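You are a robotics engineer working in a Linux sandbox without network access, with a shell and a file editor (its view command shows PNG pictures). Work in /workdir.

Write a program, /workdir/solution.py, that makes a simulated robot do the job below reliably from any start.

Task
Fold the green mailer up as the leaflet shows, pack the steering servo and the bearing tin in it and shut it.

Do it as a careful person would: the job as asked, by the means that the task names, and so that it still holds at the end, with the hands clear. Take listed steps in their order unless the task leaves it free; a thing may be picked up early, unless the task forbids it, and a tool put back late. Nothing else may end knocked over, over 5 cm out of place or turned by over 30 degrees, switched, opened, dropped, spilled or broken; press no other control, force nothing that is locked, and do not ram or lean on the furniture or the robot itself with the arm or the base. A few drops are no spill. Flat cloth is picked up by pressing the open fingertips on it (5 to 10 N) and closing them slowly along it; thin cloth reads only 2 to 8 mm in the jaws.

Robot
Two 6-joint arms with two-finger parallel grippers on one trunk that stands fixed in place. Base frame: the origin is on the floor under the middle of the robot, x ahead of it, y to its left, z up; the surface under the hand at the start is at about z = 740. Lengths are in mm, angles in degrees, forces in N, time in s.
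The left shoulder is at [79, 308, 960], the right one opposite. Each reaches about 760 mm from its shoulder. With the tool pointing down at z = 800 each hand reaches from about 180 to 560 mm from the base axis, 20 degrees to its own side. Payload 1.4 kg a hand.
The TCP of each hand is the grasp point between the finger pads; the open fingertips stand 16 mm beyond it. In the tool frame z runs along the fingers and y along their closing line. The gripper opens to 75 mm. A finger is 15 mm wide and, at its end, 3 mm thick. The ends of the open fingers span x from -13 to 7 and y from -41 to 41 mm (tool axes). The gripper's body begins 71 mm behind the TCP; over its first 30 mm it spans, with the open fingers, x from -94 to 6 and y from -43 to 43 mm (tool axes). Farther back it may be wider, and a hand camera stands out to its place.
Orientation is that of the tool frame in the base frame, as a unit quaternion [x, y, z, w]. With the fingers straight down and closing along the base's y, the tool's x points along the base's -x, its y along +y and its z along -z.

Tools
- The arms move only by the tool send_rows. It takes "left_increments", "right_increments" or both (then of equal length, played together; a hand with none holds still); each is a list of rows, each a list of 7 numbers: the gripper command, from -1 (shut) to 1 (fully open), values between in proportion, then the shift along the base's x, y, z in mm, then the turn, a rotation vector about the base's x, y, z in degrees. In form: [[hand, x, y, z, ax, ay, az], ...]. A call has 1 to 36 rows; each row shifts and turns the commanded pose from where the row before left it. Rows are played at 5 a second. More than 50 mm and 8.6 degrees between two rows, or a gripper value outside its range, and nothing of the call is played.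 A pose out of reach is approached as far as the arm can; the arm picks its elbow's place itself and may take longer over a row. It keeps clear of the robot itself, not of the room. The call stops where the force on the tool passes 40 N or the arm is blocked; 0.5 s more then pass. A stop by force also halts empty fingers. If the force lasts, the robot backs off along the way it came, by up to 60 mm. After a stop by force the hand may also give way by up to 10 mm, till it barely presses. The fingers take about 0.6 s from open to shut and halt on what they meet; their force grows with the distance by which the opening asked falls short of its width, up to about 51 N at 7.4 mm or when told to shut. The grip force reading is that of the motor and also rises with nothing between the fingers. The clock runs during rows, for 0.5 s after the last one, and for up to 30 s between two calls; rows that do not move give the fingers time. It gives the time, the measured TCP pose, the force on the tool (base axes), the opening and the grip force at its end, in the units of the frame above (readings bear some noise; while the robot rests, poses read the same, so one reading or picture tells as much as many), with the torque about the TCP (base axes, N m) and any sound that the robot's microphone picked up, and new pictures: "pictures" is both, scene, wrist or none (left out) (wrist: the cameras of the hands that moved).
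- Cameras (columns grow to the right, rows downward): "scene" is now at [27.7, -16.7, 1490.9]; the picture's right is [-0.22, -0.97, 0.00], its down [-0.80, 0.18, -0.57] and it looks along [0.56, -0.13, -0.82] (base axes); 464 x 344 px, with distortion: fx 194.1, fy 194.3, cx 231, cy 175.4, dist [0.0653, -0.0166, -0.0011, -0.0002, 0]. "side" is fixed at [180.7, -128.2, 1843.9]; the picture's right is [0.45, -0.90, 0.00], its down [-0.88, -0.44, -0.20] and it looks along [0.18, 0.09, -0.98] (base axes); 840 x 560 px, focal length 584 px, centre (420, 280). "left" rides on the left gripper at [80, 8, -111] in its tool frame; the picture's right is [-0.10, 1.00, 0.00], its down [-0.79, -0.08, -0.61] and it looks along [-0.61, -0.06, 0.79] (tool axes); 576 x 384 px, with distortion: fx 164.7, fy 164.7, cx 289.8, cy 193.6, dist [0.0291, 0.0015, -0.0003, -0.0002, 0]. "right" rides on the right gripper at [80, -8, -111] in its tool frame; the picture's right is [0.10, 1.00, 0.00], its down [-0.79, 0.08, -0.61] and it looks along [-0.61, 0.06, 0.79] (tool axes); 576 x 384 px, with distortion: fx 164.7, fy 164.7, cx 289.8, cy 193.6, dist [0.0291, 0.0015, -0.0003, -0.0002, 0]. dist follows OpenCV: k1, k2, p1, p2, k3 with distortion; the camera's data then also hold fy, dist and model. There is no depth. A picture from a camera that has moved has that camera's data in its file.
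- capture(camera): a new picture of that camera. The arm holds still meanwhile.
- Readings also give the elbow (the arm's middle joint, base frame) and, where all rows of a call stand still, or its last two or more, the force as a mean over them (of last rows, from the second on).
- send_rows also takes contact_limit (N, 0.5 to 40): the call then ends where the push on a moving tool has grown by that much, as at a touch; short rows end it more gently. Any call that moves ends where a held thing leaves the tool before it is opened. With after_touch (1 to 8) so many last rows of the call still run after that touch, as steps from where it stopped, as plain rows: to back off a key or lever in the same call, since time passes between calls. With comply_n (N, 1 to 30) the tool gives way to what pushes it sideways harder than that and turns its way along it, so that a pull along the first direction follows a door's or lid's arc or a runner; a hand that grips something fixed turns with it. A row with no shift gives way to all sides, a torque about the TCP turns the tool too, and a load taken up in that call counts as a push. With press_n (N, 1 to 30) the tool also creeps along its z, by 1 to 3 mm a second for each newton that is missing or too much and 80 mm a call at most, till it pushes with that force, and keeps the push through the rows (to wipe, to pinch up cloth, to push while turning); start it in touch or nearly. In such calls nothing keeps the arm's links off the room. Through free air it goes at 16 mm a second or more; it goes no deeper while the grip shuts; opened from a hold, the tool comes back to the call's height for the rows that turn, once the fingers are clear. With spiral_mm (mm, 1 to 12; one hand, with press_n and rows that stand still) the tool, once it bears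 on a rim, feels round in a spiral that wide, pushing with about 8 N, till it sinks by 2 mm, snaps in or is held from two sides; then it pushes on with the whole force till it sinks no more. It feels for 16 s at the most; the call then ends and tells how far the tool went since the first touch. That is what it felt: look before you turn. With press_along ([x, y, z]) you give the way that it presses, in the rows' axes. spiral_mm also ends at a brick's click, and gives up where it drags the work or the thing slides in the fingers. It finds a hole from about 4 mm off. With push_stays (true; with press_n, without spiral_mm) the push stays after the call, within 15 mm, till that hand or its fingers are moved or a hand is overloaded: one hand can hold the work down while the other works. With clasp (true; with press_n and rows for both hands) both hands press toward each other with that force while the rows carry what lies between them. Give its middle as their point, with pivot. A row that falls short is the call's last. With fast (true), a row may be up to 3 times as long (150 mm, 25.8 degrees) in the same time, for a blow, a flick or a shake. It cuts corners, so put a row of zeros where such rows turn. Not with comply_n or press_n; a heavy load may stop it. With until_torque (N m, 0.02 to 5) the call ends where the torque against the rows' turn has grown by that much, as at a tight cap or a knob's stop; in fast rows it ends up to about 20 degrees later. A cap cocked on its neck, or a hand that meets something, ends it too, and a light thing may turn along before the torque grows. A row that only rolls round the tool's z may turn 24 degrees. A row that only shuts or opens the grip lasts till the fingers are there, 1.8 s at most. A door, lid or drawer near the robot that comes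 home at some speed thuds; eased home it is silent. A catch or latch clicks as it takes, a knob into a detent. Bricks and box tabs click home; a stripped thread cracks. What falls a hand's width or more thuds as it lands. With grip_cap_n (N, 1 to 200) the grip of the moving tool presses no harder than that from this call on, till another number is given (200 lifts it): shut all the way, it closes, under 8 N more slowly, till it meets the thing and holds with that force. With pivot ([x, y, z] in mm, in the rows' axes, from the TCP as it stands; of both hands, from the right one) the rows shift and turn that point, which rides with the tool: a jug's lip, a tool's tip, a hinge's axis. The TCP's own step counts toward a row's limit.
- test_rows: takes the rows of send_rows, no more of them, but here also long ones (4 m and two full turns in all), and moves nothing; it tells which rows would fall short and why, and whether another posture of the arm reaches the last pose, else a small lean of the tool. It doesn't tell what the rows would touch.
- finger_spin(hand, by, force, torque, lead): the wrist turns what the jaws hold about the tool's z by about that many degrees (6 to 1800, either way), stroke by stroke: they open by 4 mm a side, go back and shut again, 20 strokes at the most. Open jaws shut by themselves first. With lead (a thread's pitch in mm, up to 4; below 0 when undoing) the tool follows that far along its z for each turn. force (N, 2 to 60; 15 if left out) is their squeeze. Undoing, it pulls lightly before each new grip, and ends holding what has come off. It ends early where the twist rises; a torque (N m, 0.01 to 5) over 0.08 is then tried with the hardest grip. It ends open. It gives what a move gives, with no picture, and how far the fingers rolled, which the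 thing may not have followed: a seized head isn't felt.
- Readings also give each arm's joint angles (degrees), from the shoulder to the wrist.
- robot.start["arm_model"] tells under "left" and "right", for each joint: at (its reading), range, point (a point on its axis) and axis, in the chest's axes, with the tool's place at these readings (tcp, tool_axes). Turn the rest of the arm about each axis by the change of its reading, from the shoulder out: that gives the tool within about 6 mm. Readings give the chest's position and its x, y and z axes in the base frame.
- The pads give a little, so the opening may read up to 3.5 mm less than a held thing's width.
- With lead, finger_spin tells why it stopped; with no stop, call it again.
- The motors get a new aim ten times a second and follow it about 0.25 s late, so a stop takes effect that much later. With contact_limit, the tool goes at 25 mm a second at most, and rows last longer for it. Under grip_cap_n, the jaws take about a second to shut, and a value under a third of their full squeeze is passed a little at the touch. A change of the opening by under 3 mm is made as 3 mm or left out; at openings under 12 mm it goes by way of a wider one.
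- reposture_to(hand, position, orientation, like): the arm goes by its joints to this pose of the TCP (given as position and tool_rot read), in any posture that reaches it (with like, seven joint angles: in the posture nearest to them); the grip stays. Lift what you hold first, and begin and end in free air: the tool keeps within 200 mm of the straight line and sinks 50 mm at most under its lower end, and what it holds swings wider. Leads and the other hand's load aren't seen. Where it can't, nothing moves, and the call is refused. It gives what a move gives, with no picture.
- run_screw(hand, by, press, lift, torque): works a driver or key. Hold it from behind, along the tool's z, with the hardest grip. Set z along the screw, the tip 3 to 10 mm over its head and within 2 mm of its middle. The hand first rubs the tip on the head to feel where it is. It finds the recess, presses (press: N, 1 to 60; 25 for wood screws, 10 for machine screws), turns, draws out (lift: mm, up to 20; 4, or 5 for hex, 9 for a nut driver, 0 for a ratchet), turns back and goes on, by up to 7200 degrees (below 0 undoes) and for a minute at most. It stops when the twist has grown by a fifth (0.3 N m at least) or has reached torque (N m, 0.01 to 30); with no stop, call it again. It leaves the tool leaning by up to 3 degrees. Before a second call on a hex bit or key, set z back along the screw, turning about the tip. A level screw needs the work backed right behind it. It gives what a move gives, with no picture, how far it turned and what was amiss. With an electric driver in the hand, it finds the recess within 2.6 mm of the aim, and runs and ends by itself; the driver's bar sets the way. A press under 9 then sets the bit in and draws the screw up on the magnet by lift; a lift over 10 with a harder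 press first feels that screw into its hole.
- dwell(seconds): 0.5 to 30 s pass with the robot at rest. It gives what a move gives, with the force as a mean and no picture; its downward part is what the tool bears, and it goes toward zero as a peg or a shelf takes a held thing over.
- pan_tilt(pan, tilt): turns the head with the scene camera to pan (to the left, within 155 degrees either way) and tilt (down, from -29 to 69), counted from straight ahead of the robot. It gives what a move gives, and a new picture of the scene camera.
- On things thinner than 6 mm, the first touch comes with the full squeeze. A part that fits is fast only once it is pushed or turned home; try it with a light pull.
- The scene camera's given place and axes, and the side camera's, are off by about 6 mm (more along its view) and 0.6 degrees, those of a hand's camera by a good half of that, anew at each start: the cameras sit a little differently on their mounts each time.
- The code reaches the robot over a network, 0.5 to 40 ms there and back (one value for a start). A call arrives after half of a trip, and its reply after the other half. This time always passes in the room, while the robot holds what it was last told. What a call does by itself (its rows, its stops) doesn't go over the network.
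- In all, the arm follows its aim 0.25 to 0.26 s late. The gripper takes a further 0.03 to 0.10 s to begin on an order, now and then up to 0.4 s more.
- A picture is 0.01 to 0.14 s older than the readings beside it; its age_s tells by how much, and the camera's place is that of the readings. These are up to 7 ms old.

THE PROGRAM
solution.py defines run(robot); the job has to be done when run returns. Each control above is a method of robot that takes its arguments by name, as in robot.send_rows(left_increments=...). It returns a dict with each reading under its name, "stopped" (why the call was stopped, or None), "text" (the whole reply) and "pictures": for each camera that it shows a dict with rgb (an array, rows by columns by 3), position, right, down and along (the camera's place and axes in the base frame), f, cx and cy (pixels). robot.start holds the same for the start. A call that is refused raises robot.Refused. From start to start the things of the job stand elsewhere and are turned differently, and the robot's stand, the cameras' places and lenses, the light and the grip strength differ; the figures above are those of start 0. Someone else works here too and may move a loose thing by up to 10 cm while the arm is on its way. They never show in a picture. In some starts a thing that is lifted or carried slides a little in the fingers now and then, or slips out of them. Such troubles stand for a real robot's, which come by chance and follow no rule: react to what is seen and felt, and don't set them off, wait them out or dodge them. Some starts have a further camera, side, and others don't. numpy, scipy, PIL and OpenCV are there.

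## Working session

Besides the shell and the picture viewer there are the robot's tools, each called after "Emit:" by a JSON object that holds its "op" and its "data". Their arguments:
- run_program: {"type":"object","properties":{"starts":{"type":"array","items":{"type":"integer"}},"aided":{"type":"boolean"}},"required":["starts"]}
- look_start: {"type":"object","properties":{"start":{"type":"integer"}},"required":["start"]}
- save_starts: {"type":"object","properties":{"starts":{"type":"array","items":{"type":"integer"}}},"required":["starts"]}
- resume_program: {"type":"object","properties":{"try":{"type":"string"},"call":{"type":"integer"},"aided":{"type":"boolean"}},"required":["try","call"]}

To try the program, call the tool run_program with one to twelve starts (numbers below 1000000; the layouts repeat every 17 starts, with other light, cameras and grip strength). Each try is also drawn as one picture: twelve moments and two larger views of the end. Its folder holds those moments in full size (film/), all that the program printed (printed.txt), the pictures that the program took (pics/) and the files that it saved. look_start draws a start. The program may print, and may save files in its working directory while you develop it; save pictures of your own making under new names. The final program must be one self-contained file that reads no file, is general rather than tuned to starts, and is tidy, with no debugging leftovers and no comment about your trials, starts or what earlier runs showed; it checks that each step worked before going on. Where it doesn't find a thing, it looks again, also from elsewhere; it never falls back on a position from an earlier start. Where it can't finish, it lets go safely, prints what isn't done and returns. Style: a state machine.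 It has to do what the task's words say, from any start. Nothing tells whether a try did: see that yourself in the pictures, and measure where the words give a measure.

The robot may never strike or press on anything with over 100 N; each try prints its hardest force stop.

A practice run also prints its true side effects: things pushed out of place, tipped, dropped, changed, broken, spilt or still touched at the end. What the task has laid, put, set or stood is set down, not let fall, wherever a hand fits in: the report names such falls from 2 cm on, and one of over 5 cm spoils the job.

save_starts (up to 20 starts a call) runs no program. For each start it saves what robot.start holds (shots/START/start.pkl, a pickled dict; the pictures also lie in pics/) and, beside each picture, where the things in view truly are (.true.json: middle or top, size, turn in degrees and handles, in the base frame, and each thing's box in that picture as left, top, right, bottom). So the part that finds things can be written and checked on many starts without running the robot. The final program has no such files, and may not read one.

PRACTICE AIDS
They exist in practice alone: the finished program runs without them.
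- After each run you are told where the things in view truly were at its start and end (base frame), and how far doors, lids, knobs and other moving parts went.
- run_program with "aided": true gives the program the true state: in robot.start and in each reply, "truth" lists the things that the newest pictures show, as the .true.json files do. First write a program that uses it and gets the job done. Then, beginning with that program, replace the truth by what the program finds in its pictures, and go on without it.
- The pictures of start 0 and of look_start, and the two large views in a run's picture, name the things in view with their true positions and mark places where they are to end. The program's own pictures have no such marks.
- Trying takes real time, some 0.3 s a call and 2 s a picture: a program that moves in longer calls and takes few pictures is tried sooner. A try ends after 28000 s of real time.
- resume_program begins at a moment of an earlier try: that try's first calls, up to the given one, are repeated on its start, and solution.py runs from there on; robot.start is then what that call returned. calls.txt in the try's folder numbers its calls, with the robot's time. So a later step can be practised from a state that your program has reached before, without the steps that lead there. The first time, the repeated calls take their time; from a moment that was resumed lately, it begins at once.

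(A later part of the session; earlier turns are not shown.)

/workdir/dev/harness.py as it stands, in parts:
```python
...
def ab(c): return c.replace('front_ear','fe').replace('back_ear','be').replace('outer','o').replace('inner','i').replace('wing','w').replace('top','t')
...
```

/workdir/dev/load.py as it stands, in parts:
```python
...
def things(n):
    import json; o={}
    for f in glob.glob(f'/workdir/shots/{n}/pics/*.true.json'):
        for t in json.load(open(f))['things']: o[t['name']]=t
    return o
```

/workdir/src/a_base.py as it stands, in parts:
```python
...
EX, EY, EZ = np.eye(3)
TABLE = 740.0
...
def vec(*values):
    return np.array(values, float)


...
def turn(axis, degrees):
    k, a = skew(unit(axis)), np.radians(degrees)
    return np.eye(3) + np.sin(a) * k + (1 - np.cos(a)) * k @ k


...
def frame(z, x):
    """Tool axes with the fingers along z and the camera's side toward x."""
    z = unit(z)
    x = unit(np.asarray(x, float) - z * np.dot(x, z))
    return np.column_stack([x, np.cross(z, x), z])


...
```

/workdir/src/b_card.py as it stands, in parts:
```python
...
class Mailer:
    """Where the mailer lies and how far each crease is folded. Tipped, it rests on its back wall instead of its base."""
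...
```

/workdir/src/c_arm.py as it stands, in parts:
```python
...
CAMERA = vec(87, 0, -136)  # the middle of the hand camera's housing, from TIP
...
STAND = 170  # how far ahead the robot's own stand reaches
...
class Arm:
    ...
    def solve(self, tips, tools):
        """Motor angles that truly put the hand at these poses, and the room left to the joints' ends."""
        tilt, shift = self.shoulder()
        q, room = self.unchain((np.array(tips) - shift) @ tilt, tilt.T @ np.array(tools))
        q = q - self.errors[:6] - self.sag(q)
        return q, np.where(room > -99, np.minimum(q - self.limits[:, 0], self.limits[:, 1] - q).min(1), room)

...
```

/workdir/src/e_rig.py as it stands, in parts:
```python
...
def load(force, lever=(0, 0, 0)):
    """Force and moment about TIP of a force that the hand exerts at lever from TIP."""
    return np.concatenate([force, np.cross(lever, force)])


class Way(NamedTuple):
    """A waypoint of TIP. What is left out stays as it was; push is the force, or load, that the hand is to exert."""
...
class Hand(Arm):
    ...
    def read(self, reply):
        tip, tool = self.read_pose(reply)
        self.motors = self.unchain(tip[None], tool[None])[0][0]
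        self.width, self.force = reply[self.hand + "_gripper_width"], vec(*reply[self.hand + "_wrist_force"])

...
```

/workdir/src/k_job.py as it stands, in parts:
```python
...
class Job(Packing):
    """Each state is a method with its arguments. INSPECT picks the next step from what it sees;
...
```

```bash
cd /workdir && cat src/d_sight.py
```

```text
# ------------------------------------------------------------------ seeing

def washed(brightness):
    """How much of its colour a camera leaves to something this bright."""
    return np.interp(brightness, [215, 235, 255], [1, 0.8, 0.4]).astype(np.float32)


class View:
    """A picture with its camera."""

    def __init__(self, picture):
        self.position = np.array(picture["position"], float)
        self.axes = Rotation.from_matrix(np.transpose([picture[k] for k in ("right", "down", "along")])).as_matrix()
        self.focal = vec(picture["f"], picture.get("fy", picture["f"]))
        self.centre = vec(picture["cx"], picture["cy"])
        self.dist = np.array(picture.get("dist", np.zeros(5)), float)
        self.rgb = picture["rgb"].astype(np.float32)
        self.size = vec(*self.rgb.shape[1::-1])
        red, green, blue = cv2.split(cv2.GaussianBlur(self.rgb, (0, 0), 0.8))
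        total = red + green + blue + 25
        self.red = self.rgb[..., 0].copy()
        self.green, self.warm = (green - np.maximum(red, blue)) / total, (red - blue) / total
        tint = self.warm / washed(green)
        woody = (self.green < 0.01) & (tint > 0.06) & (total > 200)
        spots = level_grid((320, 580), (-500, 500), TABLE, 10)
        columns, rows = self.project(spots[self.shows(spots)]).astype(int).T
        wood = np.transpose([tint[rows, columns], green[rows, columns]])[woody[rows, columns]]
        wood_tint, wood_light = np.median(wood, 0) if len(wood) else (0.13, 170)
        self.pallor = wood_tint * washed(cv2.blur(green, (25, 25))) - self.warm
        self.light = green / wood_light  # this and pallor are against the table's wood
        self.card = self.green > 0.025
        self.wood = (abs(self.green + 0.055) < 0.065) & (tint > wood_tint - 0.045) & (self.light > 0.35)
        self.evidence = np.select([self.card, self.wood, self.light > 0.45], [1, -1, -0.5], 0).astype(np.float32)

    def ignore(self, decoys):
        """Takes green at these pixels for no sign of the mailer."""
        self.evidence[decoys & self.card] = 0

    def project(self, points):
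        own = (points - self.position) @ self.axes
        flat = own[..., :2] / np.maximum(own[..., 2:], 5)
        r2 = np.minimum((flat * flat).sum(-1, keepdims=True), 6)
        k1, k2, p1, p2, _ = self.dist
        bent = flat * (1 + k1 * r2 + k2 * r2 * r2 + 2 * (flat @ vec(p2, p1))[..., None]) + r2 * vec(p2, p1)
        return np.clip(bent * self.focal + self.centre, -4000, 4000)

    def shows(self, points, margin=3):
        pixels = self.project(points)
        own = (points - self.position) @ self.axes
        inside = ((pixels > margin) & (pixels < self.size - 1 - margin)).all(-1)
        return inside & (own[..., 2] > 20) & (np.hypot(own[..., 0], own[..., 1]) < 2.2 * own[..., 2])

    def gradient(self, points, normals):
        """Pixels that each point's image moves along its normal for a millimetre along x, y and z."""
        here = self.project(points)
        return np.stack([((self.project(points + 0.1 * e) - here) * normals).sum(1) * 10 for e in np.eye(3)], 1)


def sample(image, pixels):
    return cv2.remap(image, pixels.astype(np.float32), None, cv2.INTER_LINEAR, borderValue=0)


def cover(mailer, view):
    """The pixels that the mailer covers, at twice the picture's size."""
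    mask = np.zeros((int(view.size[1] * 2), int(view.size[0] * 2)), np.uint8)
    for name, (rot, shift) in mailer.placements().items():
        faces = [view.project((OUTLINES[name] + z * EZ) @ rot.T + shift) for z in (0, CARD)]
        a, b = [np.round((face * 2 + 0.5) * 8).astype(np.int32) for face in faces]
        for polygon in [a, b, *np.stack([a, np.roll(a, 1, 0), np.roll(b, 1, 0), b], 1)]:
            cv2.fillPoly(mask, [polygon], 255, shift=3)
    return mask


def decoys_in(view, mailer):
    """Where the view shows green that isn't the mailer, such as the leaflet's drawings."""
    own = cv2.dilate(cover(mailer, view), np.ones((11, 11)))[::2, ::2] > 0
    return cv2.dilate((view.card & ~own).astype(np.uint8), np.ones((3, 3))) > 0


def silhouette(mailer, view):
    """Points on the mailer's outline in the picture: panel, place, pixel and outward normal."""
    mask, found = cover(mailer, view), []
    for index, (name, (rot, shift)) in enumerate(mailer.placements().items()):
        points, tangents = EDGES[name]
        low, tangents = points @ rot.T + shift, tangents @ rot.T
        high = low + CARD * rot[:, 2]
        at_low, at_high = view.project(low), view.project(high)
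        normals = (view.project(low + 0.5 * tangents) - at_low)[:, ::-1] * [1, -1]
        normals /= norm(normals, axis=1, keepdims=True) + 1e-9
        outward = view.project(low + 0.5 * np.cross(tangents, rot[:, 2])) - at_low
        normals *= np.sign((outward * normals).sum(1, keepdims=True))
        upper = ((at_high - at_low) * normals).sum(1, keepdims=True) > 0
        places, pixels = np.where(upper, high, low), np.where(upper, at_high, at_low)
        beyond = pixels[:, None] + normals[:, None] * vec(1.2, 2.5, 4)[:, None]
        keep = view.shows(places) & (sample(mask, beyond * 2 + 0.5) < 60).all(1)
        found.append((np.full(keep.sum(), index), places[keep], pixels[keep], normals[keep]))
    return [np.concatenate(part) for part in zip(*found)]


def find_outline(view, pixels, normals, reach):
    """How far along each normal green card gives way to something lighter, and whether it does."""
    steps = np.arange(-reach - 3, reach + 3.01, 0.5)
    line = pixels[:, None] + normals[:, None] * steps[:, None]
    evidence, red = sample(view.evidence, line), sample(view.red, line)
    card, table = evidence > 0.5, evidence < -0.4
    c = np.arange(6, len(steps) - 6)
    rise = red[:, c + 1] - red[:, c - 1]
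    edge = (card[:, c - 6] | card[:, c - 4]) & table[:, c + 4] & table[:, c + 6]
    edge &= (rise >= np.roll(rise, 1, 1)) & (rise >= np.roll(rise, -1, 1))
    edge &= (rise > 0.2 * (red[:, c + 5] - red[:, c - 5])) & (red[:, c + 5] > 1.25 * red[:, c - 5])
    nearest = c[np.where(edge, abs(steps[c]), 1e3).argmin(1)]
    window = red[np.arange(len(pixels))[:, None], nearest[:, None] + np.arange(-5, 6)]
    dark, light = window[:, :2].mean(1, keepdims=True), window[:, -2:].mean(1, keepdims=True)
    share = np.clip((window[:, 2:-2] - dark) / np.maximum(light - dark, 1), 0, 1)
    return steps[nearest] + 1.75 - 0.5 * share.sum(1), edge.any(1)


def robust_step(jacobian, misses, scale, spread, drift):
    """A Gauss-Newton step that discounts outliers. The unknowns are already drift from their expected values."""
    prior, step = np.diag(1 / spread**2), np.zeros(len(spread))
    for widen in (3, 1, 1, 1, 1):
        weights = 0.25 / (scale**2 + ((misses - jacobian @ step) / widen) ** 2)
        information = jacobian.T @ (jacobian * weights[:, None]) + prior
        step = np.linalg.solve(information, jacobian.T @ (weights * misses) - prior @ drift)
    return step, information


def place_camera(mailer, view, reaches, shift, tilt):
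    """Moves the view's camera, by about shift and tilt, till the mailer's outline fits. Gives the covariance, or None."""
    position, axes, drift, spread = view.position, view.axes, np.zeros(7), np.repeat([shift, tilt, 0.3], [3, 3, 1])
    for reach in reaches:
        _, places, pixels, normals = silhouette(mailer, view)
        if len(places) < 60:
            return None
        misses, seen = find_outline(view, pixels, normals, reach)
        places, misses = places[seen], misses[seen] - drift[6]
        gradient = view.gradient(places, normals[seen])
        jacobian = np.hstack([-gradient, -np.radians(np.cross(places - view.position, gradient)), np.ones((len(places), 1))])
        step, information = robust_step(jacobian, misses, max(0.5, reach / 6), spread, drift)
        drift += step
        view.position, view.axes = position + drift[:3], from_rotvec(drift[3:6]) @ axes
    if (abs(misses - jacobian @ step) < 0.7).sum() < max(100, 0.7 * len(misses)):
        return None
    return np.linalg.inv(information)[:6, :6]


def levers(mailer, panels, places, creases):
    """How each place moves with the mailer's x, y and yaw and with each of these creases."""
    moves = [np.broadcast_to(EX, places.shape), np.broadcast_to(EY, places.shape), np.radians(np.cross(EZ, places - mailer.origin))]
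    for name in creases:
        point, axis = mailer.crease(name)
        carried = np.array([name in lineage(other) for other in NAMES])[panels] - 1.0 * (mailer.tipped and name == "back")
        moves.append(np.radians(np.cross(axis, places - point)) * carried[:, None])
    return np.stack(moves, 2)


def track(mailer, views, creases=(), reaches=(20, 14, 10, 6, 4, 3, 3)):
    """Fits the mailer's place and the angles of these creases to the views."""
    own = 3 + len(creases)
    spread = np.concatenate([vec(15, 15, 6), np.full(len(creases), 15.0)] + [vec(0.7, 0.7, 0.7, 0.15, 0.15, 0.15, 0.3)] * len(views))
    drift, fitted = np.zeros(len(spread)), mailer
    for reach in reaches:
        blocks, all_misses = [], []
        for i, view in enumerate(views):
            panels, places, pixels, normals = silhouette(fitted, view)
            if not len(places):
                continue
            misses, seen = find_outline(view, pixels, normals, reach)
            panels, places, gradient = panels[seen], places[seen], view.gradient(places[seen], normals[seen])
            block, camera = np.zeros((len(places), len(spread))), slice(own + 7 * i, own + 7 * i + 7)
            block[:, :own] = (gradient[:, None] @ levers(fitted, panels, places, creases))[:, 0]
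            block[:, camera] = np.hstack([-gradient, -np.radians(np.cross(places - view.position, gradient)), np.ones((len(places), 1))])
            blocks.append(block)
            all_misses.append(misses[seen] - block[:, camera] @ drift[camera])
        step, information = robust_step(np.vstack(blocks), np.concatenate(all_misses), max(0.5, reach / 6), spread, drift)
        drift += step
        fitted = mailer.moved(*drift[:3])
        for name, change in zip(creases, drift[3:]):
            fitted.angles[name] = np.clip(fitted.angles[name] + change, -8, 100)
    return fitted


def agreement(mailer, views):
    """Square millimetres of card that the views show where this mailer would be, less what they show else."""
    outlines, total = mailer.outlines(), 0
    points, cuts = np.vstack(outlines), np.cumsum([len(outline) for outline in outlines])[:-1]
    for view in views:
        mask = np.zeros(view.evidence.shape, np.uint8)
        for polygon in np.split(np.round(view.project(points) * 8).astype(np.int32), cuts):
            cv2.fillPoly(mask, [polygon], 1, shift=3)
        pixel = 1.2 * (view.position[2] - TABLE) / view.focal[0]
        total += cv2.mean(view.evidence, mask)[0] * cv2.countNonZero(mask) * pixel**2
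    return total


def search_place(mailer, views):
    """Shifts and turns the mailer, by ever smaller steps, while it agrees better with the views."""
    score = agreement(mailer, views)
    for step in (32, 16, 8, 4, 2):
        for _ in range(12):
            options = [mailer.moved(*(sign * step * e)) for e in np.diag([1, 1, 0.4]) for sign in (1, -1)]
            scores = [agreement(option, views) for option in options]
            if max(scores) <= score:
                break
            mailer, score = options[np.argmax(scores)], max(scores)
    return mailer


def search_creases(mailer, views, creases):
    """Tries these creases at every angle. Each keeps its angle unless another agrees clearly better."""
    expected = mailer.angles
    for name in creases * 2:
        options = [mailer] + [mailer.copy(**{name: angle}) for angle in range(0, 91, 6)]
        doubt = 70 if mailer.is_raised(name) else 200
        mailer = max(options, key=lambda m: agreement(m, views) - doubt * abs(m.angles[name] - expected[name]) ** 0.5)
    return mailer


def recognise(guesses, views, doubtful, fixed):
    """The mailer as the views show it, from the best of these guesses. Doubtful creases may be at any angle."""
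    found = [search_place(search_creases(search_place(guess, views), views, doubtful), views) for guess in guesses]
    best = found[np.argmax([agreement(mailer, views) - 400 * rank for rank, mailer in enumerate(found)])]
    free = [name for name in CREASES if best.is_raised(name) and name not in fixed and "top" not in name]
    return track(best, views, free, (8, 6, 4, 3, 3))


def share_seen(mailer, views):
    """Of what the views show where the mailer is meant to be, how much is card rather than table."""
    masks = [cv2.erode(cover(mailer, view), np.ones((5, 5)))[::2, ::2] > 0 for view in views]
    card = sum(view.card[mask].sum() for view, mask in zip(views, masks))
    return card / (card + sum(view.wood[mask].sum() for view, mask in zip(views, masks)) + 50)


def top_view(view, image, grid):
    """The image laid out on a level grid of places."""
    return sample(image.astype(np.float32), np.where(view.shows(grid, 0)[..., None], view.project(grid), -9))


def level_grid(xs, ys, height, pitch):
    return np.stack(np.meshgrid(np.arange(*xs, pitch), np.arange(*ys, pitch), [height], indexing="ij"), -1)[:, :, 0]


def stencil(outlines, pitch, half):
    """A square grid, half cells from its middle to each side, that is 1 within the outlines."""
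    shape = np.zeros((2 * half + 1,) * 2, np.uint8)
    for outline in outlines:
        cv2.fillPoly(shape, [np.round((outline[:, 1::-1] / pitch + half) * 8).astype(np.int32)], 1, shift=3)
    return shape


def find_blank(view):
    """The flat blank's rough place, and how well it matches, up to 1."""
    pitch, half = 5, 62
    grid = level_grid(*FIELD, TABLE + CARD, pitch)
    plan = np.pad(top_view(view, 1.0 * view.card - view.wood, grid), half)
    best = (-np.inf,)
    for yaw in range(-180, 180, 3):
        shape = stencil(Mailer([0, 0, 0], yaw).outlines(), pitch, half)
        pattern = (2.0 * shape - cv2.dilate(shape, np.ones((7, 7)))).astype(np.float32)
        _, score, _, (column, row) = cv2.minMaxLoc(cv2.matchTemplate(plan, pattern, cv2.TM_CCORR))
        best = max(best, (score / abs(pattern).sum(), yaw, row, column))
    score, yaw, row, column = best
    return Mailer(grid[row, column] - CARD * EZ, yaw), score


class Table:
    """Where the table's top is free: from near to far in its middle, and by how much around each place."""

    def __init__(self, view, mailer, things):
        pitch = 5
        self.grid = level_grid(*FIELD, TABLE, pitch)
        blank = cv2.dilate(cover(mailer, view), np.ones((13, 13)))[::2, ::2] > 0
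        free = top_view(view, view.wood | blank, self.grid) > 0.5
        for place in [thing.place for thing in things if thing.place is not None]:
            free |= norm(self.grid - place, axis=2) < 55
        free = cv2.medianBlur(free.astype(np.uint8), 5)
        self.room = cv2.distanceTransform(free, cv2.DIST_L2, 3) * pitch
        xs, taken = self.grid[:, 0, 0], free[:, abs(self.grid[0, :, 1]) < 180].mean(1) < 0.9
        middle = mailer.origin[0] + 70
        self.near, self.far = xs[taken & (xs < middle)].max(initial=0), xs[taken & (xs > middle)].min(initial=xs[-1])


class Thing:
    """A thing to be packed. Its solid is given by points around its middle, lying with its length along x."""

    def __init__(self, name, solid, width, round_):
        self.name, self.solid, self.width, self.round = name, np.array(solid, float), width, round_
        self.place, self.yaw, self.match = None, 0.0, 0.0

    def marks(self, view):
        """Two maps of the picture: where it looks like the thing, and where it shows the thing's own sign."""
        if self.round:
            pale = np.clip((view.pallor - 0.02) / 0.03, 0, 1) * ~view.card
            return pale * (view.light > 0.3), pale * (view.light > 0.5)
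        dark = np.clip((0.7 - view.light) / 0.25, 0, 1) * ~view.card
        return dark, (view.green < -0.13) & (view.warm > 0.15)

    def spot(self, view, around, span, pitch, enough=0.42):
        """Looks for the thing within span of a place, and tells whether it is there. If not, its place is unknown."""
        half, middle = int(56 / pitch), vec(*around[:2], TABLE + self.solid[:, 2].mean())
        across = vec(-1, 1) * (span + half * pitch)
        grid = level_grid(middle[0] + across, middle[1] + across, middle[2], pitch)
        like, sign, ground = [top_view(view, image, grid) for image in (*self.marks(view), view.wood | view.card)]
        best = (-np.inf,)
        for yaw in [0] if self.round else range(0, 180, 4):
            rays = self.solid @ turn(EZ, yaw).T + vec(*middle[:2], TABLE) - view.position
            shadow = (view.position + rays * (middle - view.position)[2] / rays[:, 2:] - middle)[:, :2]
            inside = stencil([cv2.convexHull(shadow.astype(np.float32))[:, 0]], pitch, half)
            away = cv2.distanceTransform(1 - inside, cv2.DIST_L2, 3) * pitch
            rim, ring = (away > 0) & (away < 10), (away > 14) & (away < 26)
            means = [cv2.matchTemplate(image, (zone / zone.sum()).astype(np.float32), cv2.TM_CCORR)
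                     for image, zone in ((like, inside), (like, rim), (sign, inside), (ground, ring))]
            match = (means[0] - means[1]) * np.minimum(means[2] / 0.08, 1) * np.minimum(means[3] + 0.1, 1) ** 3
            _, score, _, (column, row) = cv2.minMaxLoc(match)
            best = max(best, (score, yaw, row, column))
        self.match, self.yaw, row, column = best
        self.place = vec(*grid[row + half, column + half, :2], TABLE) if self.match > enough else None
        return self.place is not None


def things_to_pack():
    servo = [(x, y, z) for x in (-21, 21) for y in (-14, 14) for z in (0, 20)]
    tin = [(23 * np.cos(a), 23 * np.sin(a), 16) for a in np.radians(range(0, 360, 15))]
    return [Thing("steering servo", servo, 30, False), Thing("bearing tin", tin, 47, True)]
```

```bash
cd /workdir && cat > tmp/g1.py <<'E'
import pickle,types,sys,glob
exec(''.join(open(f).read() for f in sorted(glob.glob('/workdir/src/*.py'))))
st=pickle.load(open('/workdir/shots/14/start.pkl','rb'))
job=Job(types.SimpleNamespace(start=st)); job.mailer=Mailer([293,-4,740],-118)
th=job.things[0]; h=job.left
for slope in (0.7,0.45,0.2):
  print('slope',slope)
  for (x,y) in ((326,380),(260,400),(330,280),(400,435),(480,420),(560,420),(400,540),(500,200)):
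    out=''
    for yaw in range(0,180,10):
        r=[]
        for a in (0,180):
            way=turn(EZ,yaw+a)@EX
            g=Way(vec(x,y,TABLE+7.5),frame(slope*way-EZ,-way),70); ab=g._replace(tip=g.tip+80*EZ)
            room=h.solve([g.tip,ab.tip],[g.tool]*2)[1].min(); cam=(ab.tip+ab.tool@CAMERA)[0]
            r.append('o' if room>8 and cam>STAND+60 else 'c' if room>8 else '.')
        out+=' '+''.join(r)
    print((x,y),out)
E
python3 tmp/g1.py; python3 - <<'E'
import json,glob
for n in range(17):
    f=glob.glob('/workdir/shots/%d/pics/*scene.true.json'%n)
    if not f: continue
    t=json.load(open(f[0])); t=t if isinstance(t,list) else t.get('things',t)
    print(n,[(x['name'][:5],[round(v) for v in x['centre'][:2]],round(x['yaw'])) for x in t if x['name'] in('steering servo','bearing tin')])
E
```

```text
slope 0.7
(326, 380)  c. c. c. c. c. o. o. o. o. o. o. .o .o .o .c .c .c .c
(260, 400)  .. .. .. .. .. .. c. c. o. o. o. o. .c .c .c .c .c .c
(330, 280)  c. c. c. c. c. o. o. o. o. .o .o .o .o .o .c .c .c .c
(400, 435)  o. o. o. o. o. o. o. o. o. o. o. oo .o .o .o .o .o .o
(480, 420)  o. o. o. o. o. o. o. o. o. o. oo oo .o .o .o .o .o .o
(560, 420)  o. o. o. o. o. o. o. o. o. o. .. .o .o .o .o .o .o .o
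(400, 540)  o. o. o. o. o. o. o. o. o. o. o. o. oo oo .o .o .o .o
(500, 200)  o. o. o. o. o. o. o. oo oo .o .o .o .o .o .o .o .o .o
slope 0.45
(326, 380)  c. c. c. c. c. o. o. o. o. o. oo oo .o .o .c .c .c .c
(260, 400)  c. c. c. c. c. c. c. c. o. o. o. oc oc .c .c .c .c .c
(330, 280)  c. c. c. c. c. o. o. o. oo oo .o .o .o .o .c .c .c .c
(400, 435)  o. o. o. o. o. o. o. o. o. o. oo oo oo .o .o .o .o .o
(480, 420)  o. o. o. o. o. o. o. o. o. o. oo oo .o .o .o .o .o .o
(560, 420)  o. o. o. o. o. o. o. o. o. o. .. .o .o .o .o .o .o .o
(400, 540)  o. o. o. o. o. o. o. o. o. o. o. o. oo oo .o .o .o .o
(500, 200)  o. o. o. o. o. o. o. oo oo oo .o .o .o .o .o .o .o .o
slope 0.2
(326, 380)  c. c. c. c. o. o. o. o. o. oo oo oo oo .o .o .c .c .c
(260, 400)  c. c. c. c. c. c. c. c. o. o. oo oc oc oc .c .c .c .c
(330, 280)  c. c. c. o. o. o. o. oo oo oo oo .o .o .o .o .o .c .c
(400, 435)  o. o. o. o. o. o. o. o. o. o. oo oo oo oo .o .o .o .o
(480, 420)  o. o. o. o. o. o. o. o. o. oo oo oo oo .o .o .o .o .o
(560, 420)  o. o. o. o. o. o. o. o. o. o. .. .o .o .o .o .o .o .o
(400, 540)  o. o. o. o. o. o. o. o. o. o. o. oo oo oo oo .o .o .o
(500, 200)  o. o. o. o. o. o. oo oo oo oo .o .o .o .o .o .o .o .o
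0 [('steer', [473, 240], -125), ('beari', [466, -376], -86)]
1 [('steer', [400, 230], -81), ('beari', [402, -412], -112)]
2 [('steer', [431, 402], -120), ('beari', [463, -229], -66)]
3 [('steer', [428, 345], -89), ('beari', [385, -256], -71)]
4 [('steer', [515, 274], -80), ('beari', [532, -377], -70)]
5 [('steer', [334, 384], -64), ('beari', [353, -258], -113)]
6 [('steer', [493, 266], -95), ('beari', [521, -368], -95)]
7 [('steer', [474, 420], -112), ('beari', [490, -228], -78)]
8 [('steer', [484, 186], -83), ('beari', [458, -413], -96)]
9 [('steer', [495, 320], -89), ('beari', [527, -296], -124)]
10 [('steer', [536, 174], -95), ('beari', [562, -459], -107)]
11 [('steer', [480, 342], -82), ('beari', [436, -275], -84)]
12 [('steer', [559, 279], -104), ('beari', [525, -394], -75)]
13 [('steer', [380, 336], -76), ('beari', [379, -312], -120)]
14 [('steer', [337, 376], -106), ('beari', [358, -277], -97)]
15 [('steer', [481, 223], -75), ('beari', [467, -410], -74)]
16 [('steer', [349, 315], -114), ('beari', [337, -327], -58)]
```

```bash
cd /workdir && cp -r src old/src_074 && python3 - <<'E'
import json,glob
t=json.load(open(glob.glob('/workdir/shots/0/pics/*scene.true.json')[0])); t=t if isinstance(t,list) else t.get('things',t)
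print([x for x in t if x['name'] in('steering servo','bearing tin')])
E
for s in 35 36 39 41 42 45 47; do echo "== $s"; grep -E "felt|pinch_tuck|lower_lid|press_lid" runs/074_start$s/log.txt | sed -E 's/ +/ /g; s/ r\([^)]*\)//; s/ t0$//; s/_tuck//; s/_lid//' | awk '/felt/{last=$0; next} {if(last){print last; last=""} print}' | cut -c1-110 | grep -vE "pinch:1[0-3] " ; done
```

```text
[{'name': 'steering servo', 'centre': [473.0, 240.0, 750.0], 'size': [54.0, 32.0, 20.0], 'yaw': -125.0, 'tilt': 0, 'foot_top_z': [740.0, 760.0], 'box': [142, 200, 156, 210]}, {'name': 'bearing tin', 'centre': [466.0, -376.0, 748.0], 'size': [47.0, 47.0, 16.0], 'yaw': -86.0, 'tilt': 0, 'foot_top_z': [740.0, 756.0], 'box': [281, 175, 292, 185]}]
== 35
felt 104 [ 2.5 99.9] 1.3
 523 pinch:14 L(-39,44,152) e(-2,0,-1) F(-0,4,0) w59 (393,1) -89
 526 pinch:20 L(-37,40,150) e(-0,-2,3) F(0,3,4) w52 tuck=105 (395,-1) -88
 528 pinch:20 L(-37,35,144) e(-0,-3,1) F(0,6,3) w38 lid=5 tuck=118 (395,-1) -88
 530 lower:9 L(-36,0,126) e(1,-3,2) F(-1,5,3) w39 lid=29 (395,-1) -88
 532 lower:9 L(-37,-20,101) e(0,-4,4) F(-2,1,5) w39 lid=52 (395,-1) -88
 534 lower:9 L(-36,-28,77) e(1,-6,-1) F(0,0,5) w40 lid=70 tuck=111 (397,-2) -88
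 536 press:8 R(37,-7,89) e(2,-3,-4) F(1,1,3) w0 (397,-2) -88
 538 press:11 L(-154,-12,110) e(1,15,7) F(1,-0,-2) w56 tuck=103 (397,3) -93
 540 press:14 R(35,-10,66) e(-0,1,-2) F(1,-1,11) w0 lid=91 tuck=88 (397,3) -93
== 36
felt 104 [ 4.6 97.4] 1.8
 533 pinch:14 L(-38,41,152) e(-0,0,-2) F(0,5,2) w60 (383,-1) -91
 536 pinch:20 L(-37,39,149) e(0,-0,2) F(0,3,4) w53 lid=7 tuck=107 (385,-3) -89
 538 pinch:20 L(-36,29,141) e(1,-7,-1) F(1,4,4) w39 lid=10 tuck=120 (385,-3) -89
 540 lower:9 L(-36,-1,123) e(1,-4,-1) F(1,5,3) w39 back=91 lid=32 (385,-3) -89
 542 lower:9 L(-36,-21,98) e(1,-4,1) F(-1,0,6) w39 lid=54 (384,-2) -89
 544 lower:9 L(-36,-28,77) e(1,-5,-2) F(1,2,4) w40 lid=70 tuck=115 (386,-3) -90
 546 press:8 R(36,-6,91) e(1,-2,-2) F(2,2,3) w0 (386,-3) -90
 548 press:11 L(-155,-9,109) e(0,17,6) F(0,-0,-2) w57 tuck=103 (386,3) -96
 550 press:14 R(32,-10,66) e(-3,2,-2) F(1,1,11) w0 lid=91 tuck=88 (386,3) -96
== 39
felt 92 [10.3 97.8] -0.2
 501 pinch:14 L(-40,32,152) e(-3,1,-0) F(-0,0,2) w60 (403,-1) -92
 504 pinch:20 L(-40,30,141) e(-3,-1,-4) F(1,0,4) w54 lid=13 tuck=112 (403,-1) -91
 506 pinch:20 L(-39,24,132) e(-2,-4,-7) F(0,2,4) w39 lid=15 tuck=126 (404,-1) -92
 508 lower:9 L(-39,3,121) e(-2,-0,-3) F(-1,5,2) w39 lid=30 (403,-1) -91
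 510 lower:9 L(-38,-16,99) e(-2,1,2) F(-0,2,2) w40 lid=50 tuck=124 (402,-2) -91
 512 lower:9 L(-36,-25,75) e(1,-2,-3) F(-1,-1,6) w40 lid=70 tuck=120 (404,-4) -92
 514 press:8 R(37,-7,89) e(2,-3,-4) F(1,1,4) w0 (404,-4) -92
 516 press:11 L(-155,-10,109) e(-0,17,6) F(1,-0,-2) w57 lid=67 tuck=104 (405,1) -99
 518 press:14 R(35,-14,64) e(-1,-2,-4) F(1,-1,11) w0 lid=91 tuck=88 (405,1) -99
== 41
felt 104 [ 5. 102.4] 0.9
 458 pinch:14 L(-38,39,148) e(-1,-1,-3) F(0,6,2) w58 tuck=107 (401,-2) -90
 461 pinch:20 L(-38,35,140) e(-1,-2,-5) F(1,2,3) w50 lid=8 tuck=118 (403,-2) -90
 463 pinch:20 L(-38,32,136) e(-1,-2,-6) F(1,5,4) w38 tuck=128 (403,-2) -89
 465 lower:9 L(-39,2,122) e(-2,-2,-2) F(0,4,3) w38 back=91 lid=28 (399,-1) -89
 467 lower:9 L(-38,-17,99) e(-1,-0,2) F(-1,-0,4) w39 lid=49 (398,-1) -89
 469 lower:9 L(-37,-25,78) e(0,-2,-0) F(-1,1,5) w40 lid=66 tuck=126 (399,-2) -89
 471 press:8 R(36,-5,92) e(1,-1,-1) F(1,2,3) w0 (399,-2) -89
 473 press:11 L(-157,-22,104) e(-2,4,1) F(1,1,-3) w56 lid=64 tuck=104 (402,4) -100
 475 press:14 R(34,-14,65) e(-1,-2,-3) F(1,-1,10) w0 lid=91 tuck=88 (402,4) -100
== 42
felt 104 [ 3.4 106.4] 0.7
 523 pinch:14 L(-39,43,148) e(-2,1,-1) F(-0,4,0) w56 (395,-9) -91
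 526 pinch:20 L(-39,38,139) e(-2,-2,-6) F(0,2,4) w47 lid=6 tuck=122 (395,-9) -90
 528 pinch:20 L(-39,34,136) e(-2,-3,-6) F(-1,5,3) w38 tuck=126 (395,-9) -90
 530 lower:9 L(-39,2,123) e(-2,-1,-2) F(1,5,3) w38 lid=29 (394,-9) -90
 532 lower:9 L(-36,-16,101) e(1,1,4) F(-1,0,6) w39 lid=49 (395,-11) -90
 534 lower:9 L(-35,-25,78) e(2,-2,-0) F(-1,-0,5) w40 lid=68 tuck=121 (395,-12) -90
 536 press:8 R(36,-7,91) e(1,-3,-1) F(1,1,3) w0 (395,-12) -90
 538 press:11 L(-156,-11,111) e(-1,16,8) F(2,-0,-2) w57 tuck=104 (396,-3) -98
 540 press:14 R(34,-14,65) e(-1,-2,-3) F(0,-1,12) w0 lid=91 tuck=88 (396,-3) -98
== 45
felt 104 [ 5.1 96.7] 2.5
 507 pinch:14 L(-37,42,152) e(-0,2,-3) F(0,4,2) w59 (389,-2) -90 t1
 510 pinch:20 L(-37,36,145) e(-0,-3,-2) F(1,2,5) w54 lid=8 tuck=109 (390,-4) -89
 512 pinch:20 L(-36,29,137) e(1,-5,-5) F(1,4,3) w38 lid=10 tuck=124 (390,-4) -89
 514 lower:9 L(-37,0,121) e(0,-3,-3) F(2,4,3) w38 back=91 lid=30 (389,-3) -89
 516 lower:9 L(-37,-19,98) e(0,-2,1) F(-2,0,6) w39 lid=51 (389,-3) -89
 518 lower:9 L(-36,-27,75) e(1,-4,-3) F(1,1,4) w40 lid=70 tuck=121 (390,-4) -89
 520 press:8 R(36,-7,90) e(1,-4,-3) F(1,0,3) w0 (390,-4) -89
 522 press:11 L(-157,-10,109) e(-2,16,6) F(0,-0,-2) w57 lid=67 tuck=104 (391,9) -98
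 524 press:14 R(34,-11,67) e(-1,1,-1) F(0,0,11) w0 lid=91 tuck=88 (391,9) -98
== 47
felt 104 [ 11.6 105. ] 0.5
 531 pinch:14 L(-38,30,144) e(-1,1,-3) F(-0,-0,3) w57 tuck=110 (399,-1) -90
 534 pinch:20 L(-39,26,135) e(-2,-3,-7) F(1,-2,5) w48 lid=15 tuck=118 (402,-1) -89
 536 pinch:20 L(-38,25,132) e(-1,-1,-7) F(0,4,4) w38 tuck=127 (402,-1) -89
 538 lower:9 L(-39,5,121) e(-2,2,-3) F(0,5,2) w38 lid=28 (401,-1) -89
 540 lower:9 L(-38,-15,101) e(-1,1,4) F(-2,1,4) w39 lid=47 (398,-1) -88
 542 lower:9 L(-36,-24,78) e(1,-1,0) F(-0,1,4) w40 lid=66 tuck=124 (399,-2) -88
 544 press:8 R(36,-4,92) e(1,0,-1) F(1,1,4) w0 (399,-2) -88
 546 press:11 L(-157,-22,108) e(-2,4,5) F(3,-1,-3) w56 tuck=104 (400,7) -98
 548 press:14 R(36,-12,66) e(1,0,-2) F(1,0,10) w0 lid=91 tuck=88 (400,7) -98
```

```bash
cd /workdir && grep -h '!!' runs/06[2-9]_*/log.txt runs/07*/log.txt | sed -E 's/^ *!! [0-9]+ //; s/[-0-9.]+/#/g' | cut -c1-90 | sort | uniq -c | sort -rn | head -30; grep -l "isn't in the jaws\|where it was seen\|has moved" runs/06[2-9]_*/log.txt runs/07*/log.txt | tr '\n' ' '; cat src/b_card.py
```

```text
     51 inspect: the mailer doesn't look as expected
     14 The mailer is folded, packed and shut#
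      8 seek: the bearing tin isn't in sight
      6 shift: the mailer has moved
      6 fold_wing: the mailer has moved
      4 fold_back: row # (row #: the arm would meet the robot's body; short by # mm and # degrees)
      4 crack_back: the right hand can't reach [#   # #]
      4 clear: the steering servo is out of reach
      4 Gave up at the step make_side# Not done: folding the box, packing the steering servo, pack
      3 spin: the right hand can't reach [#  # #]
      3 shift: the left hand can't reach [# # #]
      3 recover: stopped in row # (right hand): the arm was blocked; the commanded pose is now the
      3 pack: the bearing tin isn't where it was seen
      3 pack: stopped in row # (right hand): the arm was blocked; the commanded pose is now the me
      3 crack_tuck: the tuck flap isn't in the jaws
      2 pack: the steering servo isn't where it was seen
      2 make_side: the right hand can't reach [ # #  #]
      2 letting go: stopped in row # (right hand): the arm was blocked; the commanded pose is now 
      2 letting go: stopped in row # (right hand): the arm was blocked (forearm on something outsi
      2 crack_front: stopped in row # (left hand): the force on the tool passed its limit at # N (
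      2 Gave up at the step recover# Not done: folding the box, packing the steering servo, packin
      2 Gave up at the step pack# Not done: packing the bearing tin, shutting the lid#
      1 pack: the bearing tin isn't in the jaws
      1 pack: stopped in row # (right hand): the arm was blocked (forearm on something outside); t
      1 crack_front: stopped in row # (right hand): the force on the tool passed its limit at # N 
      1 clear: the bearing tin isn't where it was seen
      1 Gave up at the step shift# Not done: packing the steering servo, packing the bearing tin, 
      1 Gave up at the step seek# Not done: packing the bearing tin, shutting the lid#
      1 Gave up at the step fold_wing# Not done: packing the steering servo, packing the bearing t
      1 Gave up at the step crack_back# Not done: folding the box, packing the steering servo, pac
runs/062_start5/log.txt runs/070_start13/log.txt runs/070_start2/log.txt runs/070_start4/log.txt runs/070_start8/log.txt runs/073_start22/log.txt # ------------------------------------------------------------------ the mailer
# Its own frame: x along the base to the right, y toward the lid, z up from the table.

CARD = 3.0


def mirrored(half):
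    return half + [(-x, y) for x, y in reversed(half)]


def build_panels():
    """name: (parent, point on the crease, crease axis, outline in the flat blank)"""
    corner = [(52.5 + 22 * np.cos(a), 248.5 + 22 * np.sin(a)) for a in np.radians([0, 22, 45, 68, 90])]
    notch = [(10.5, -113), (9.1, -107.8), (5.2, -103.9)]
    panels = {
        "base": (None, (0, 0), EX, mirrored([(90.7, -54), (90.7, 54)])),
        "front": ("base", (0, -54), -EX, mirrored([(0.1, -102.5)] + notch[::-1] + [(87.4, -113), (87.4, -54)])),
        "back": ("base", (0, 54), EX, mirrored([(87.4, 54), (87.4, 113)])),
        "lid": ("back", (0, 113), EX, mirrored([(79.2, 113), (79.2, 217.5)])),
        "tuck": ("lid", (0, 217.5), EX, mirrored([(74.5, 217.5)] + corner)),
    }
    ear = [(87.4, 57), (133, 57), (137, 61), (137, 96), (112, 110), (87.4, 111)]
    wing = [(79.2, 116), (90, 118), (102, 125.5), (115, 139), (129, 160), (129, 193), (79.2, 210.5)]
    for s, side in ((1, "R"), (-1, "L")):
        parts = {
            "outer": ("base", 90.7, [(90.7, -54.5), (149.9, -54.5), (149.9, 54.5), (90.7, 54.5)]),
            "top": ("outer" + side, 149.9, [(149.9, -51), (156.6, -51), (156.6, 51), (149.9, 51)]),
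            "inner": ("top" + side, 156.6, [(156.6, -51), (214, -48), (214, 48), (156.6, 51)]),
            "front_ear": ("front", 87.4, [(x, -y) for x, y in reversed(ear)]),
            "back_ear": ("back", 87.4, ear),
            "wing": ("lid", 79.2, wing),
        }
        for name, (parent, x, outline) in parts.items():
            panels[name + side] = (parent, (s * x, 0), -s * EY, [(s * a, b) for a, b in outline[::s]])
    return panels


PANELS = build_panels()
NAMES = list(PANELS)
CREASES = NAMES[1:]
LOCKED = dict(outer=89.6, top=81, inner=99, front_ear=89.5, back_ear=89.5)  # a finished side
CREASE_LENGTHS = dict(front=175, back=175, lid=158, front_ear=54, back_ear=54)


def lineage(name):
    return [] if name == "base" else lineage(PANELS[name][0]) + [name]


def sample_outline(outline, pitch):
    """Points along an outline and the direction of the edge at each."""
    points, tangents = [], []
    for a, b in zip(outline, outline[1:] + outline[:1]):
        a, b = vec(*a, 0), vec(*b, 0)
        n = max(1, round(norm(b - a) / pitch))
        points += [a + (b - a) * (i + 0.5) / n for i in range(n)]
        tangents += [unit(b - a)] * n
    return np.array(points), np.array(tangents)


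def fine_outline(outline):
    points = []
    for a, b in zip(outline, outline[1:] + outline[:1]):
        n = int(np.hypot(b[0] - a[0], b[1] - a[1]) // 25) + 1
        points += list(np.linspace(vec(*a, 0), vec(*b, 0), n, endpoint=False))
    return np.array(points)


EDGES = {name: sample_outline(panel[3], 4.0) for name, panel in PANELS.items()}
OUTLINES = {name: fine_outline(panel[3]) for name, panel in PANELS.items()}


class Mailer:
    """Where the mailer lies and how far each crease is folded. Tipped, it rests on its back wall instead of its base."""

    tipped = False

    def __init__(self, origin, yaw, angles=None, tipped=False):
        self.origin, self.yaw, self.tipped = np.array(origin, float), float(yaw), tipped
        self.angles = dict(angles or dict.fromkeys(CREASES, 0.0))

    def copy(self, **angles):
        return Mailer(self.origin, self.yaw, {**self.angles, **angles}, self.tipped)

    def moved(self, x, y, yaw):
        return Mailer(self.origin + vec(x, y, 0), self.yaw + yaw, self.angles, self.tipped)

    def is_raised(self, panel):
        return abs(self.angles[panel]) > 3 or sum(self.angles[name] for name in lineage(panel)) > 20

    @property
    def axes(self):
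        return turn(EZ, self.yaw)

    def to_world(self, point):
        return np.asarray(point, float) @ self.axes.T + self.origin

    def to_own(self, point):
        return (np.asarray(point, float) - self.origin) @ self.axes

    def placements(self):
        """For each panel the rotation and shift that take the flat blank to the world."""
        tilt, heel = turn(-EX, self.angles["back"] * self.tipped), vec(*PANELS["back"][1], CARD / 2)
        placed = {"base": (self.axes @ tilt, self.to_world(heel - tilt @ heel))}
        for name in CREASES:
            parent, point, axis, _ = PANELS[name]
            rot, shift = placed[parent]
            fold, pivot = turn(axis, self.angles[name]), vec(*point, CARD / 2)
            placed[name] = (rot @ fold, shift + rot @ (pivot - fold @ pivot))
        return placed

    def point(self, panel, x, y, z=0):
        """Where a point of the flat blank is now."""
        rot, shift = self.placements()[panel]
        return rot @ vec(x, y, z) + shift

    def normal(self, panel):
        """The way that a panel's inner face looks."""
        return self.placements()[panel][0][:, 2]

    def crease(self, name):
        """A point on the crease and the axis that it folds about."""
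        parent, point, axis, _ = PANELS[name]
        rot, shift = self.placements()[parent]
        return rot @ vec(*point, CARD / 2) + shift, rot @ axis

    def cloud(self):
        """Points all over the card."""
        rims = [EDGES[name][0][::2] @ rot.T + shift for name, (rot, shift) in self.placements().items()]
        return np.vstack([rim.mean(0) + share * (rim - rim.mean(0)) for rim in rims for share in (1, 0.75, 0.5, 0.2)])

    def outlines(self):
        return [(OUTLINES[name] + CARD / 2 * EZ) @ rot.T + shift for name, (rot, shift) in self.placements().items()]
```

```bash
cd /workdir && for f in runs/062_start5 runs/070_start13 runs/070_start2 runs/070_start4 runs/070_start8 runs/073_start22; do echo == $f; grep -B4 -A7 -m1 "isn't in the jaws\|where it was seen\|has moved" $f/log.txt | cut -c1-130; done; cat src/g_flat.py
```

```text
== runs/062_start5
     (400,-1) -89 e(-0,-0) -0.3  lid=1(+0) tuck=37(-37)
    spot 495 steer 75 0.61 (417,24) e(8,-3) -9
    spot 495 beari 75 0.57 (407,-26) e(2,-2)
497 crack_tuck
  !! 506 crack_tuck: the tuck flap isn't in the jaws
506 recover
     (401,-2) -89 e(0,-1) -0.2  tuck=38(-38)
    spot 511 steer 75 0.64 (418,25) e(8,-2) -1
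    spot 511 beari 75 0.67 (408,-27) e(2,-2)
513 crack_tuck
  !! 522 crack_tuck: the tuck flap isn't in the jaws
522 recover
== runs/070_start13
    spot 520 beari 75 0.49 (405,-31) e(3,-4)
522 shut
     (420,73) -75 e(1,0) 0.9  back=91(-2) lid=29(+3) tuck=50(-2) tL=94(-12) iL=86(+13) wL=83(-5)
556 shift 
  !! 558 shift: the mailer has moved
558 recover
     (460,-23) -69 e(1,-0) 0.0  lid=38(-5) tuck=62(-12) tL=95(-14) iL=86(+14) wL=86(-8)
565 shift 
  !! 567 shift: the mailer has moved
567 recover
     (453,81) -86 e(1,0) 0.3  lid=31(+3) tuck=51(-1) tL=94(-13) iL=86(+13)
574 shift 
== runs/070_start2
     (397,1) -90 e(-0,-1) -0.4  lid=8(+2) tuck=76(-0) tL=94(-13) iL=86(+14)
    spot 553 steer 75 0.60 (428,36) e(6,5) 9
    spot 553 beari 75 0.83 (426,-32) e(0,-0)
555 fold_wing left
  !! 557 fold_wing: the mailer has moved
557 recover
     (401,94) -99 e(-1,0) -0.2  lid=12(+2) tuck=86(-0) wR=90(-1) tL=94(-13) iL=86(+13)
    spot 562 steer 75 0.71 (434,125) e(4,7) -18
564 shift 
     (397,1) -90 e(-1,-2) -0.6  lid=7(+3) tuck=74(-1) tL=94(-13) iL=86(+13)
    spot 574 beari 75 0.82 (426,-34) e(0,0)
576 pack steering servo
== runs/070_start4
    spot 50 steer 10 0.78 (517,277) e(-2,4) 4
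     (412,-51) -134 e(-0,-1) -0.1 
60 clear bearing tin
    spot 66 beari 130 0.19 None 
  !! 66 clear: the bearing tin isn't where it was seen
66 recover
     (412,-50) -134 e(-0,-1) -0.1 
73 seek bearing tin
    spot 75 beari 600 0.71 (442,-364) e(-1,-0)
     (412,-51) -134 e(-0,-1) -0.1 
79 clear bearing tin
    spot 84 beari 10 0.78 (440,-365) e(-3,-1)
== runs/070_start8
     (398,-3) -90 e(2,1) -0.6  lid=6(+3) tuck=75(-0) tL=95(-14) iL=85(+14)
    spot 576 steer 75 0.60 (421,26) e(4,-1) 0
    spot 576 beari 75 0.84 (427,-34) e(-0,2)
578 fold_wing left
  !! 580 fold_wing: the mailer has moved
580 recover
     (402,90) -98 e(3,2) -0.2  lid=12(+2) tuck=87(-0) tL=95(-14) iL=85(+14)
    spot 585 steer 75 0.66 (431,115) e(5,0) -4
587 shift 
     (399,-1) -90 e(2,1) -1.1  lid=9(+1) tuck=79(-0) tL=94(-14) iL=85(+14)
    spot 598 beari 75 0.82 (428,-38) e(1,2)
600 pack steering servo
== runs/073_start22
  !! 235 fold_back: row 7 (row 7: the arm would meet the robot's body; short by 3.0 mm and 1.0 degrees)
235 recover
     (328,-23) -87 e(0,-1) 0.1 
242 shift 
  !! 244 shift: the mailer has moved
244 recover
     (309,-9) -98 e(1,-1) -0.4  front=70(+4)
251 shift 
     (326,-2) -91 e(-0,-1) 0.1  front=85(+3)
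263 fold_back
  !! 266 fold_back: row 4 (row 4: the arm would meet the robot's body; short by 12.0 mm and 0.0 degrees)
266 recover
# ------------------------------------------------------------------ steps: getting ready

# Where a hand looks at the blank from: ahead of, outward of and above its middle, and its posture.
LOOKOUTS = [(-40, 60, 150, 0, 0, 30), (-20, -30, 80, 17, 6, 70), (-60, 120, 80, 39, 6, 90),
            (0, 130, 90, 42, 0, 0), (-70, 100, 100, -17, 6, -20), (-70, 0, 80, 6, 39, 30),
            (10, 40, 120, -11, 17, 110), (20, 120, 150, 27, 31, 120), (-30, 70, 70, 11, 11, 50)]


class Layout(Bench):
    """Learning how the arms truly stand, and putting the mailer where it is worked on."""

    def learn(self):
        """Fits the arms' errors and the scene camera to views of the flat blank."""
        self.park(*self.hands)
        self.rig.aim_head(0, 62)
        scene = self.rig.survey()
        blank, match = find_blank(scene)
        if match < 0.6:
            raise Trouble("the flat mailer isn't in sight")
        blank, sightings = track(blank, [scene]), []
        for hand in self.hands:
            hand.errors = ERRORS_EXPECTED.copy()
        for hand in self.hands:
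            self.sight_blank(hand, blank, sightings)
        scene = self.rig.survey()
        later = track(search_place(blank, [scene]), [scene])
        if norm(later.origin - blank.origin) + 2 * abs(later.yaw - blank.yaw) > 4:
            raise Trouble("the mailer has moved")
        mailer, miss = calibrate(self.hands, sightings, blank)
        if miss > 3 or place_camera(mailer, scene, (10, 6, 4, 3, 3), 9, 0.7) is None:
            raise Trouble("the views of the mailer don't agree")
        self.rig.scene_camera = scene.position, scene.axes, decoys_in(scene, mailer)
        for thing in self.things:
            thing.spot(scene, vec(450, 0), 600, 4)
        self.mailer, self.table = mailer, Table(scene, mailer, self.things)

    def sight_blank(self, hand, blank, sightings):
        estimate, count = calibrate(self.hands, sightings, blank)[0] if sightings else blank, 0
        for ahead, out, up, *lean in LOOKOUTS:
            spot = vec(np.clip(blank.origin[0], 330, 450) + ahead, blank.origin[1] + hand.side * out, TABLE + up)
            way = Way(spot, posture(hand.side, *lean), 75)
            if not hand.reaches([way], 10):
                continue
            self.go(hand, way, Way(rows=2), pace=45)
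            view = self.rig.look(hand)
            view.position = blank.to_world(estimate.to_own(view.position))
            view.axes = blank.axes @ estimate.axes.T @ view.axes
            covariance = place_camera(blank, view, (28, 20, 14, 10, 6, 4, 3, 3), 15, 4)
            if covariance is not None:
                sightings.append((hand, hand.angles, view, covariance))
                count += 1
                if count == 2:
                    estimate, _ = calibrate(self.hands, sightings, blank)
        self.park(hand)
        if count < 5:
            raise Trouble(f"the {hand.hand} camera had too few good views of the mailer")

    def work_place(self, yaw, ahead, depth=170):
        """The mailer before the robot at that yaw: on the table, with room to turn there and depth free behind its middle."""
        m = self.mailer
        swept = np.vstack([np.vstack(m.moved(0, 0, by).outlines()) for by in np.linspace(0, wrap(yaw - m.yaw), 10)]) - m.origin
        depth = max(depth, (swept[:, 0] - LEAFLET_SLOPE * swept[:, 2]).max() + 20)
        return Mailer([min(max(ahead, self.table.near + 65), self.table.far - depth), 0, m.origin[2]], yaw, m.angles)

    def sideways(self):
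        """Where the blank is to lie for its first creases."""
        m = self.mailer
        return self.work_place(m.yaw + wrap((0 if m.axes[1, 1] > 0 else 180) - m.yaw), 355)

    def slide(self):
        """Drags the flat blank under a fingertip."""
        m = self.mailer
        hand, way = self.left if m.origin[1] > 0 else self.right, self.sideways().origin - m.origin
        stroke = 1.4 * way + 10 * unit(way)  # the fingertip slips as it drags
        spot = m.origin + vec(np.clip(330 - m.origin[0] - min(stroke[0], 0), -30, 40), 0, CARD)
        self.press(hand, spot, posture(hand.side, 20, 15, 70), 9)
        self.go(hand, Way(push=9 * (0.55 * unit(way) - EZ), rows=2), Way(spot + stroke), Way(rows=1), pace=10)
        self.mailer = m.moved(*way[:2], 0)
        self.lift_off(hand, 60)

    def spin(self):
        """Pins the flat blank in its middle and draws it round by the edge of a side flap or of a wing.

        The fingertip always trails toward its own shoulder, since it jams on the table when it leads."""
        m, goal = self.mailer, self.sideways()
        by = goal.yaw - m.yaw
        hand = self.left if by > 0 else self.right
        pin, edge, outward, bearing = self.other(hand), vec(-170 * hand.side, 50, 0), EY, 0
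        wing = vec(129 * hand.side, 176, 0)
        if hand is self.lid_side() and norm((m.to_world(wing) - hand.points[0])[:2]) < 600:
            edge, outward = wing, hand.side * EX
        elif hand is self.lid_side():
            by, bearing = hand.side * max(abs(by) - 55, 20), 45

        def way(angle, gap=0):
            turned = m.moved(0, 0, angle)
            spot, normal = turned.to_world(edge), turned.axes @ outward
            reach = (spot - hand.points[0]) * vec(1, 1, 0)
            slope = np.interp(norm(reach), [330, 480, 640], [0.1, 0.27, 0.78])
            tool = frame(slope * unit(reach) - EZ, turn(EZ, -hand.side * bearing) @ -reach)
            tip = spot + normal * (stand_off(tool, normal) + gap) + stand_off(tool, EZ) * EZ
            return Way(tip, tool, push=-5 * EZ - 4 * normal * (gap == 0), rows=1)

        self.press(pin, m.origin + CARD * EZ, posture(pin.side, 35, 15, 90), 5)
        first = way(0, 12)
        self.approach(hand, first.tip + 70 * EZ, first.tool, 0)
        self.descend(hand, first.tip + 6 * EZ, first.tool, 20)
        self.go(hand, Way(first.tip, push=-EZ, rows=6), Way(rows=2), Way(push=first.push, rows=4), way(0)._replace(rows=4))
        self.go(hand, *map(way, np.linspace(0, by, int(abs(by) / 3) + 3)), Way(rows=2))
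        self.mailer = m.moved(0, 0, by)
        self.go(hand, Way(way(by, 10).tip + 10 * EZ, push=RELAXED, rows=3))
        self.stand_by(hand)
        self.lift_off(pin, 60)

    def shift(self, goal):
        """Moves the mailer by its upright front wall."""
        m = self.mailer
        by, way = wrap(goal.yaw - m.yaw), goal.origin - m.origin
        hand = self.lid_side() if abs(m.axes[1, 1]) > 0.4 else self.left if m.origin[1] > -20 else self.right
        tool = self.over_front(hand, 12)
        grip = m.to_own(self.grip_front(hand, 22 * hand.side, 18, tool, opening=30, cap=25))
        poses = [m.moved(*share * way[:2], share * by) for share in np.linspace(0, 1, int(max(abs(by) / 4, norm(way) / 12)) + 3)]
        self.go(hand, *[Way(pose.to_world(grip), pose.axes @ m.axes.T @ tool, rows=1) for pose in poses], Way(rows=2))
        self.rig.settle([hand], 3)
        self.mailer = poses[-1]
        self.release_front(hand)

    def over_front(self, hand, slope):
        """Tool axes that straddle the front wall, the fingers sloping away from the shoulder."""
        along = toward(self.mailer.axes[:, 0], self.mailer.origin - hand.points[0])
        return frame(along * np.tan(np.radians(slope)) - EZ, -along)
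```

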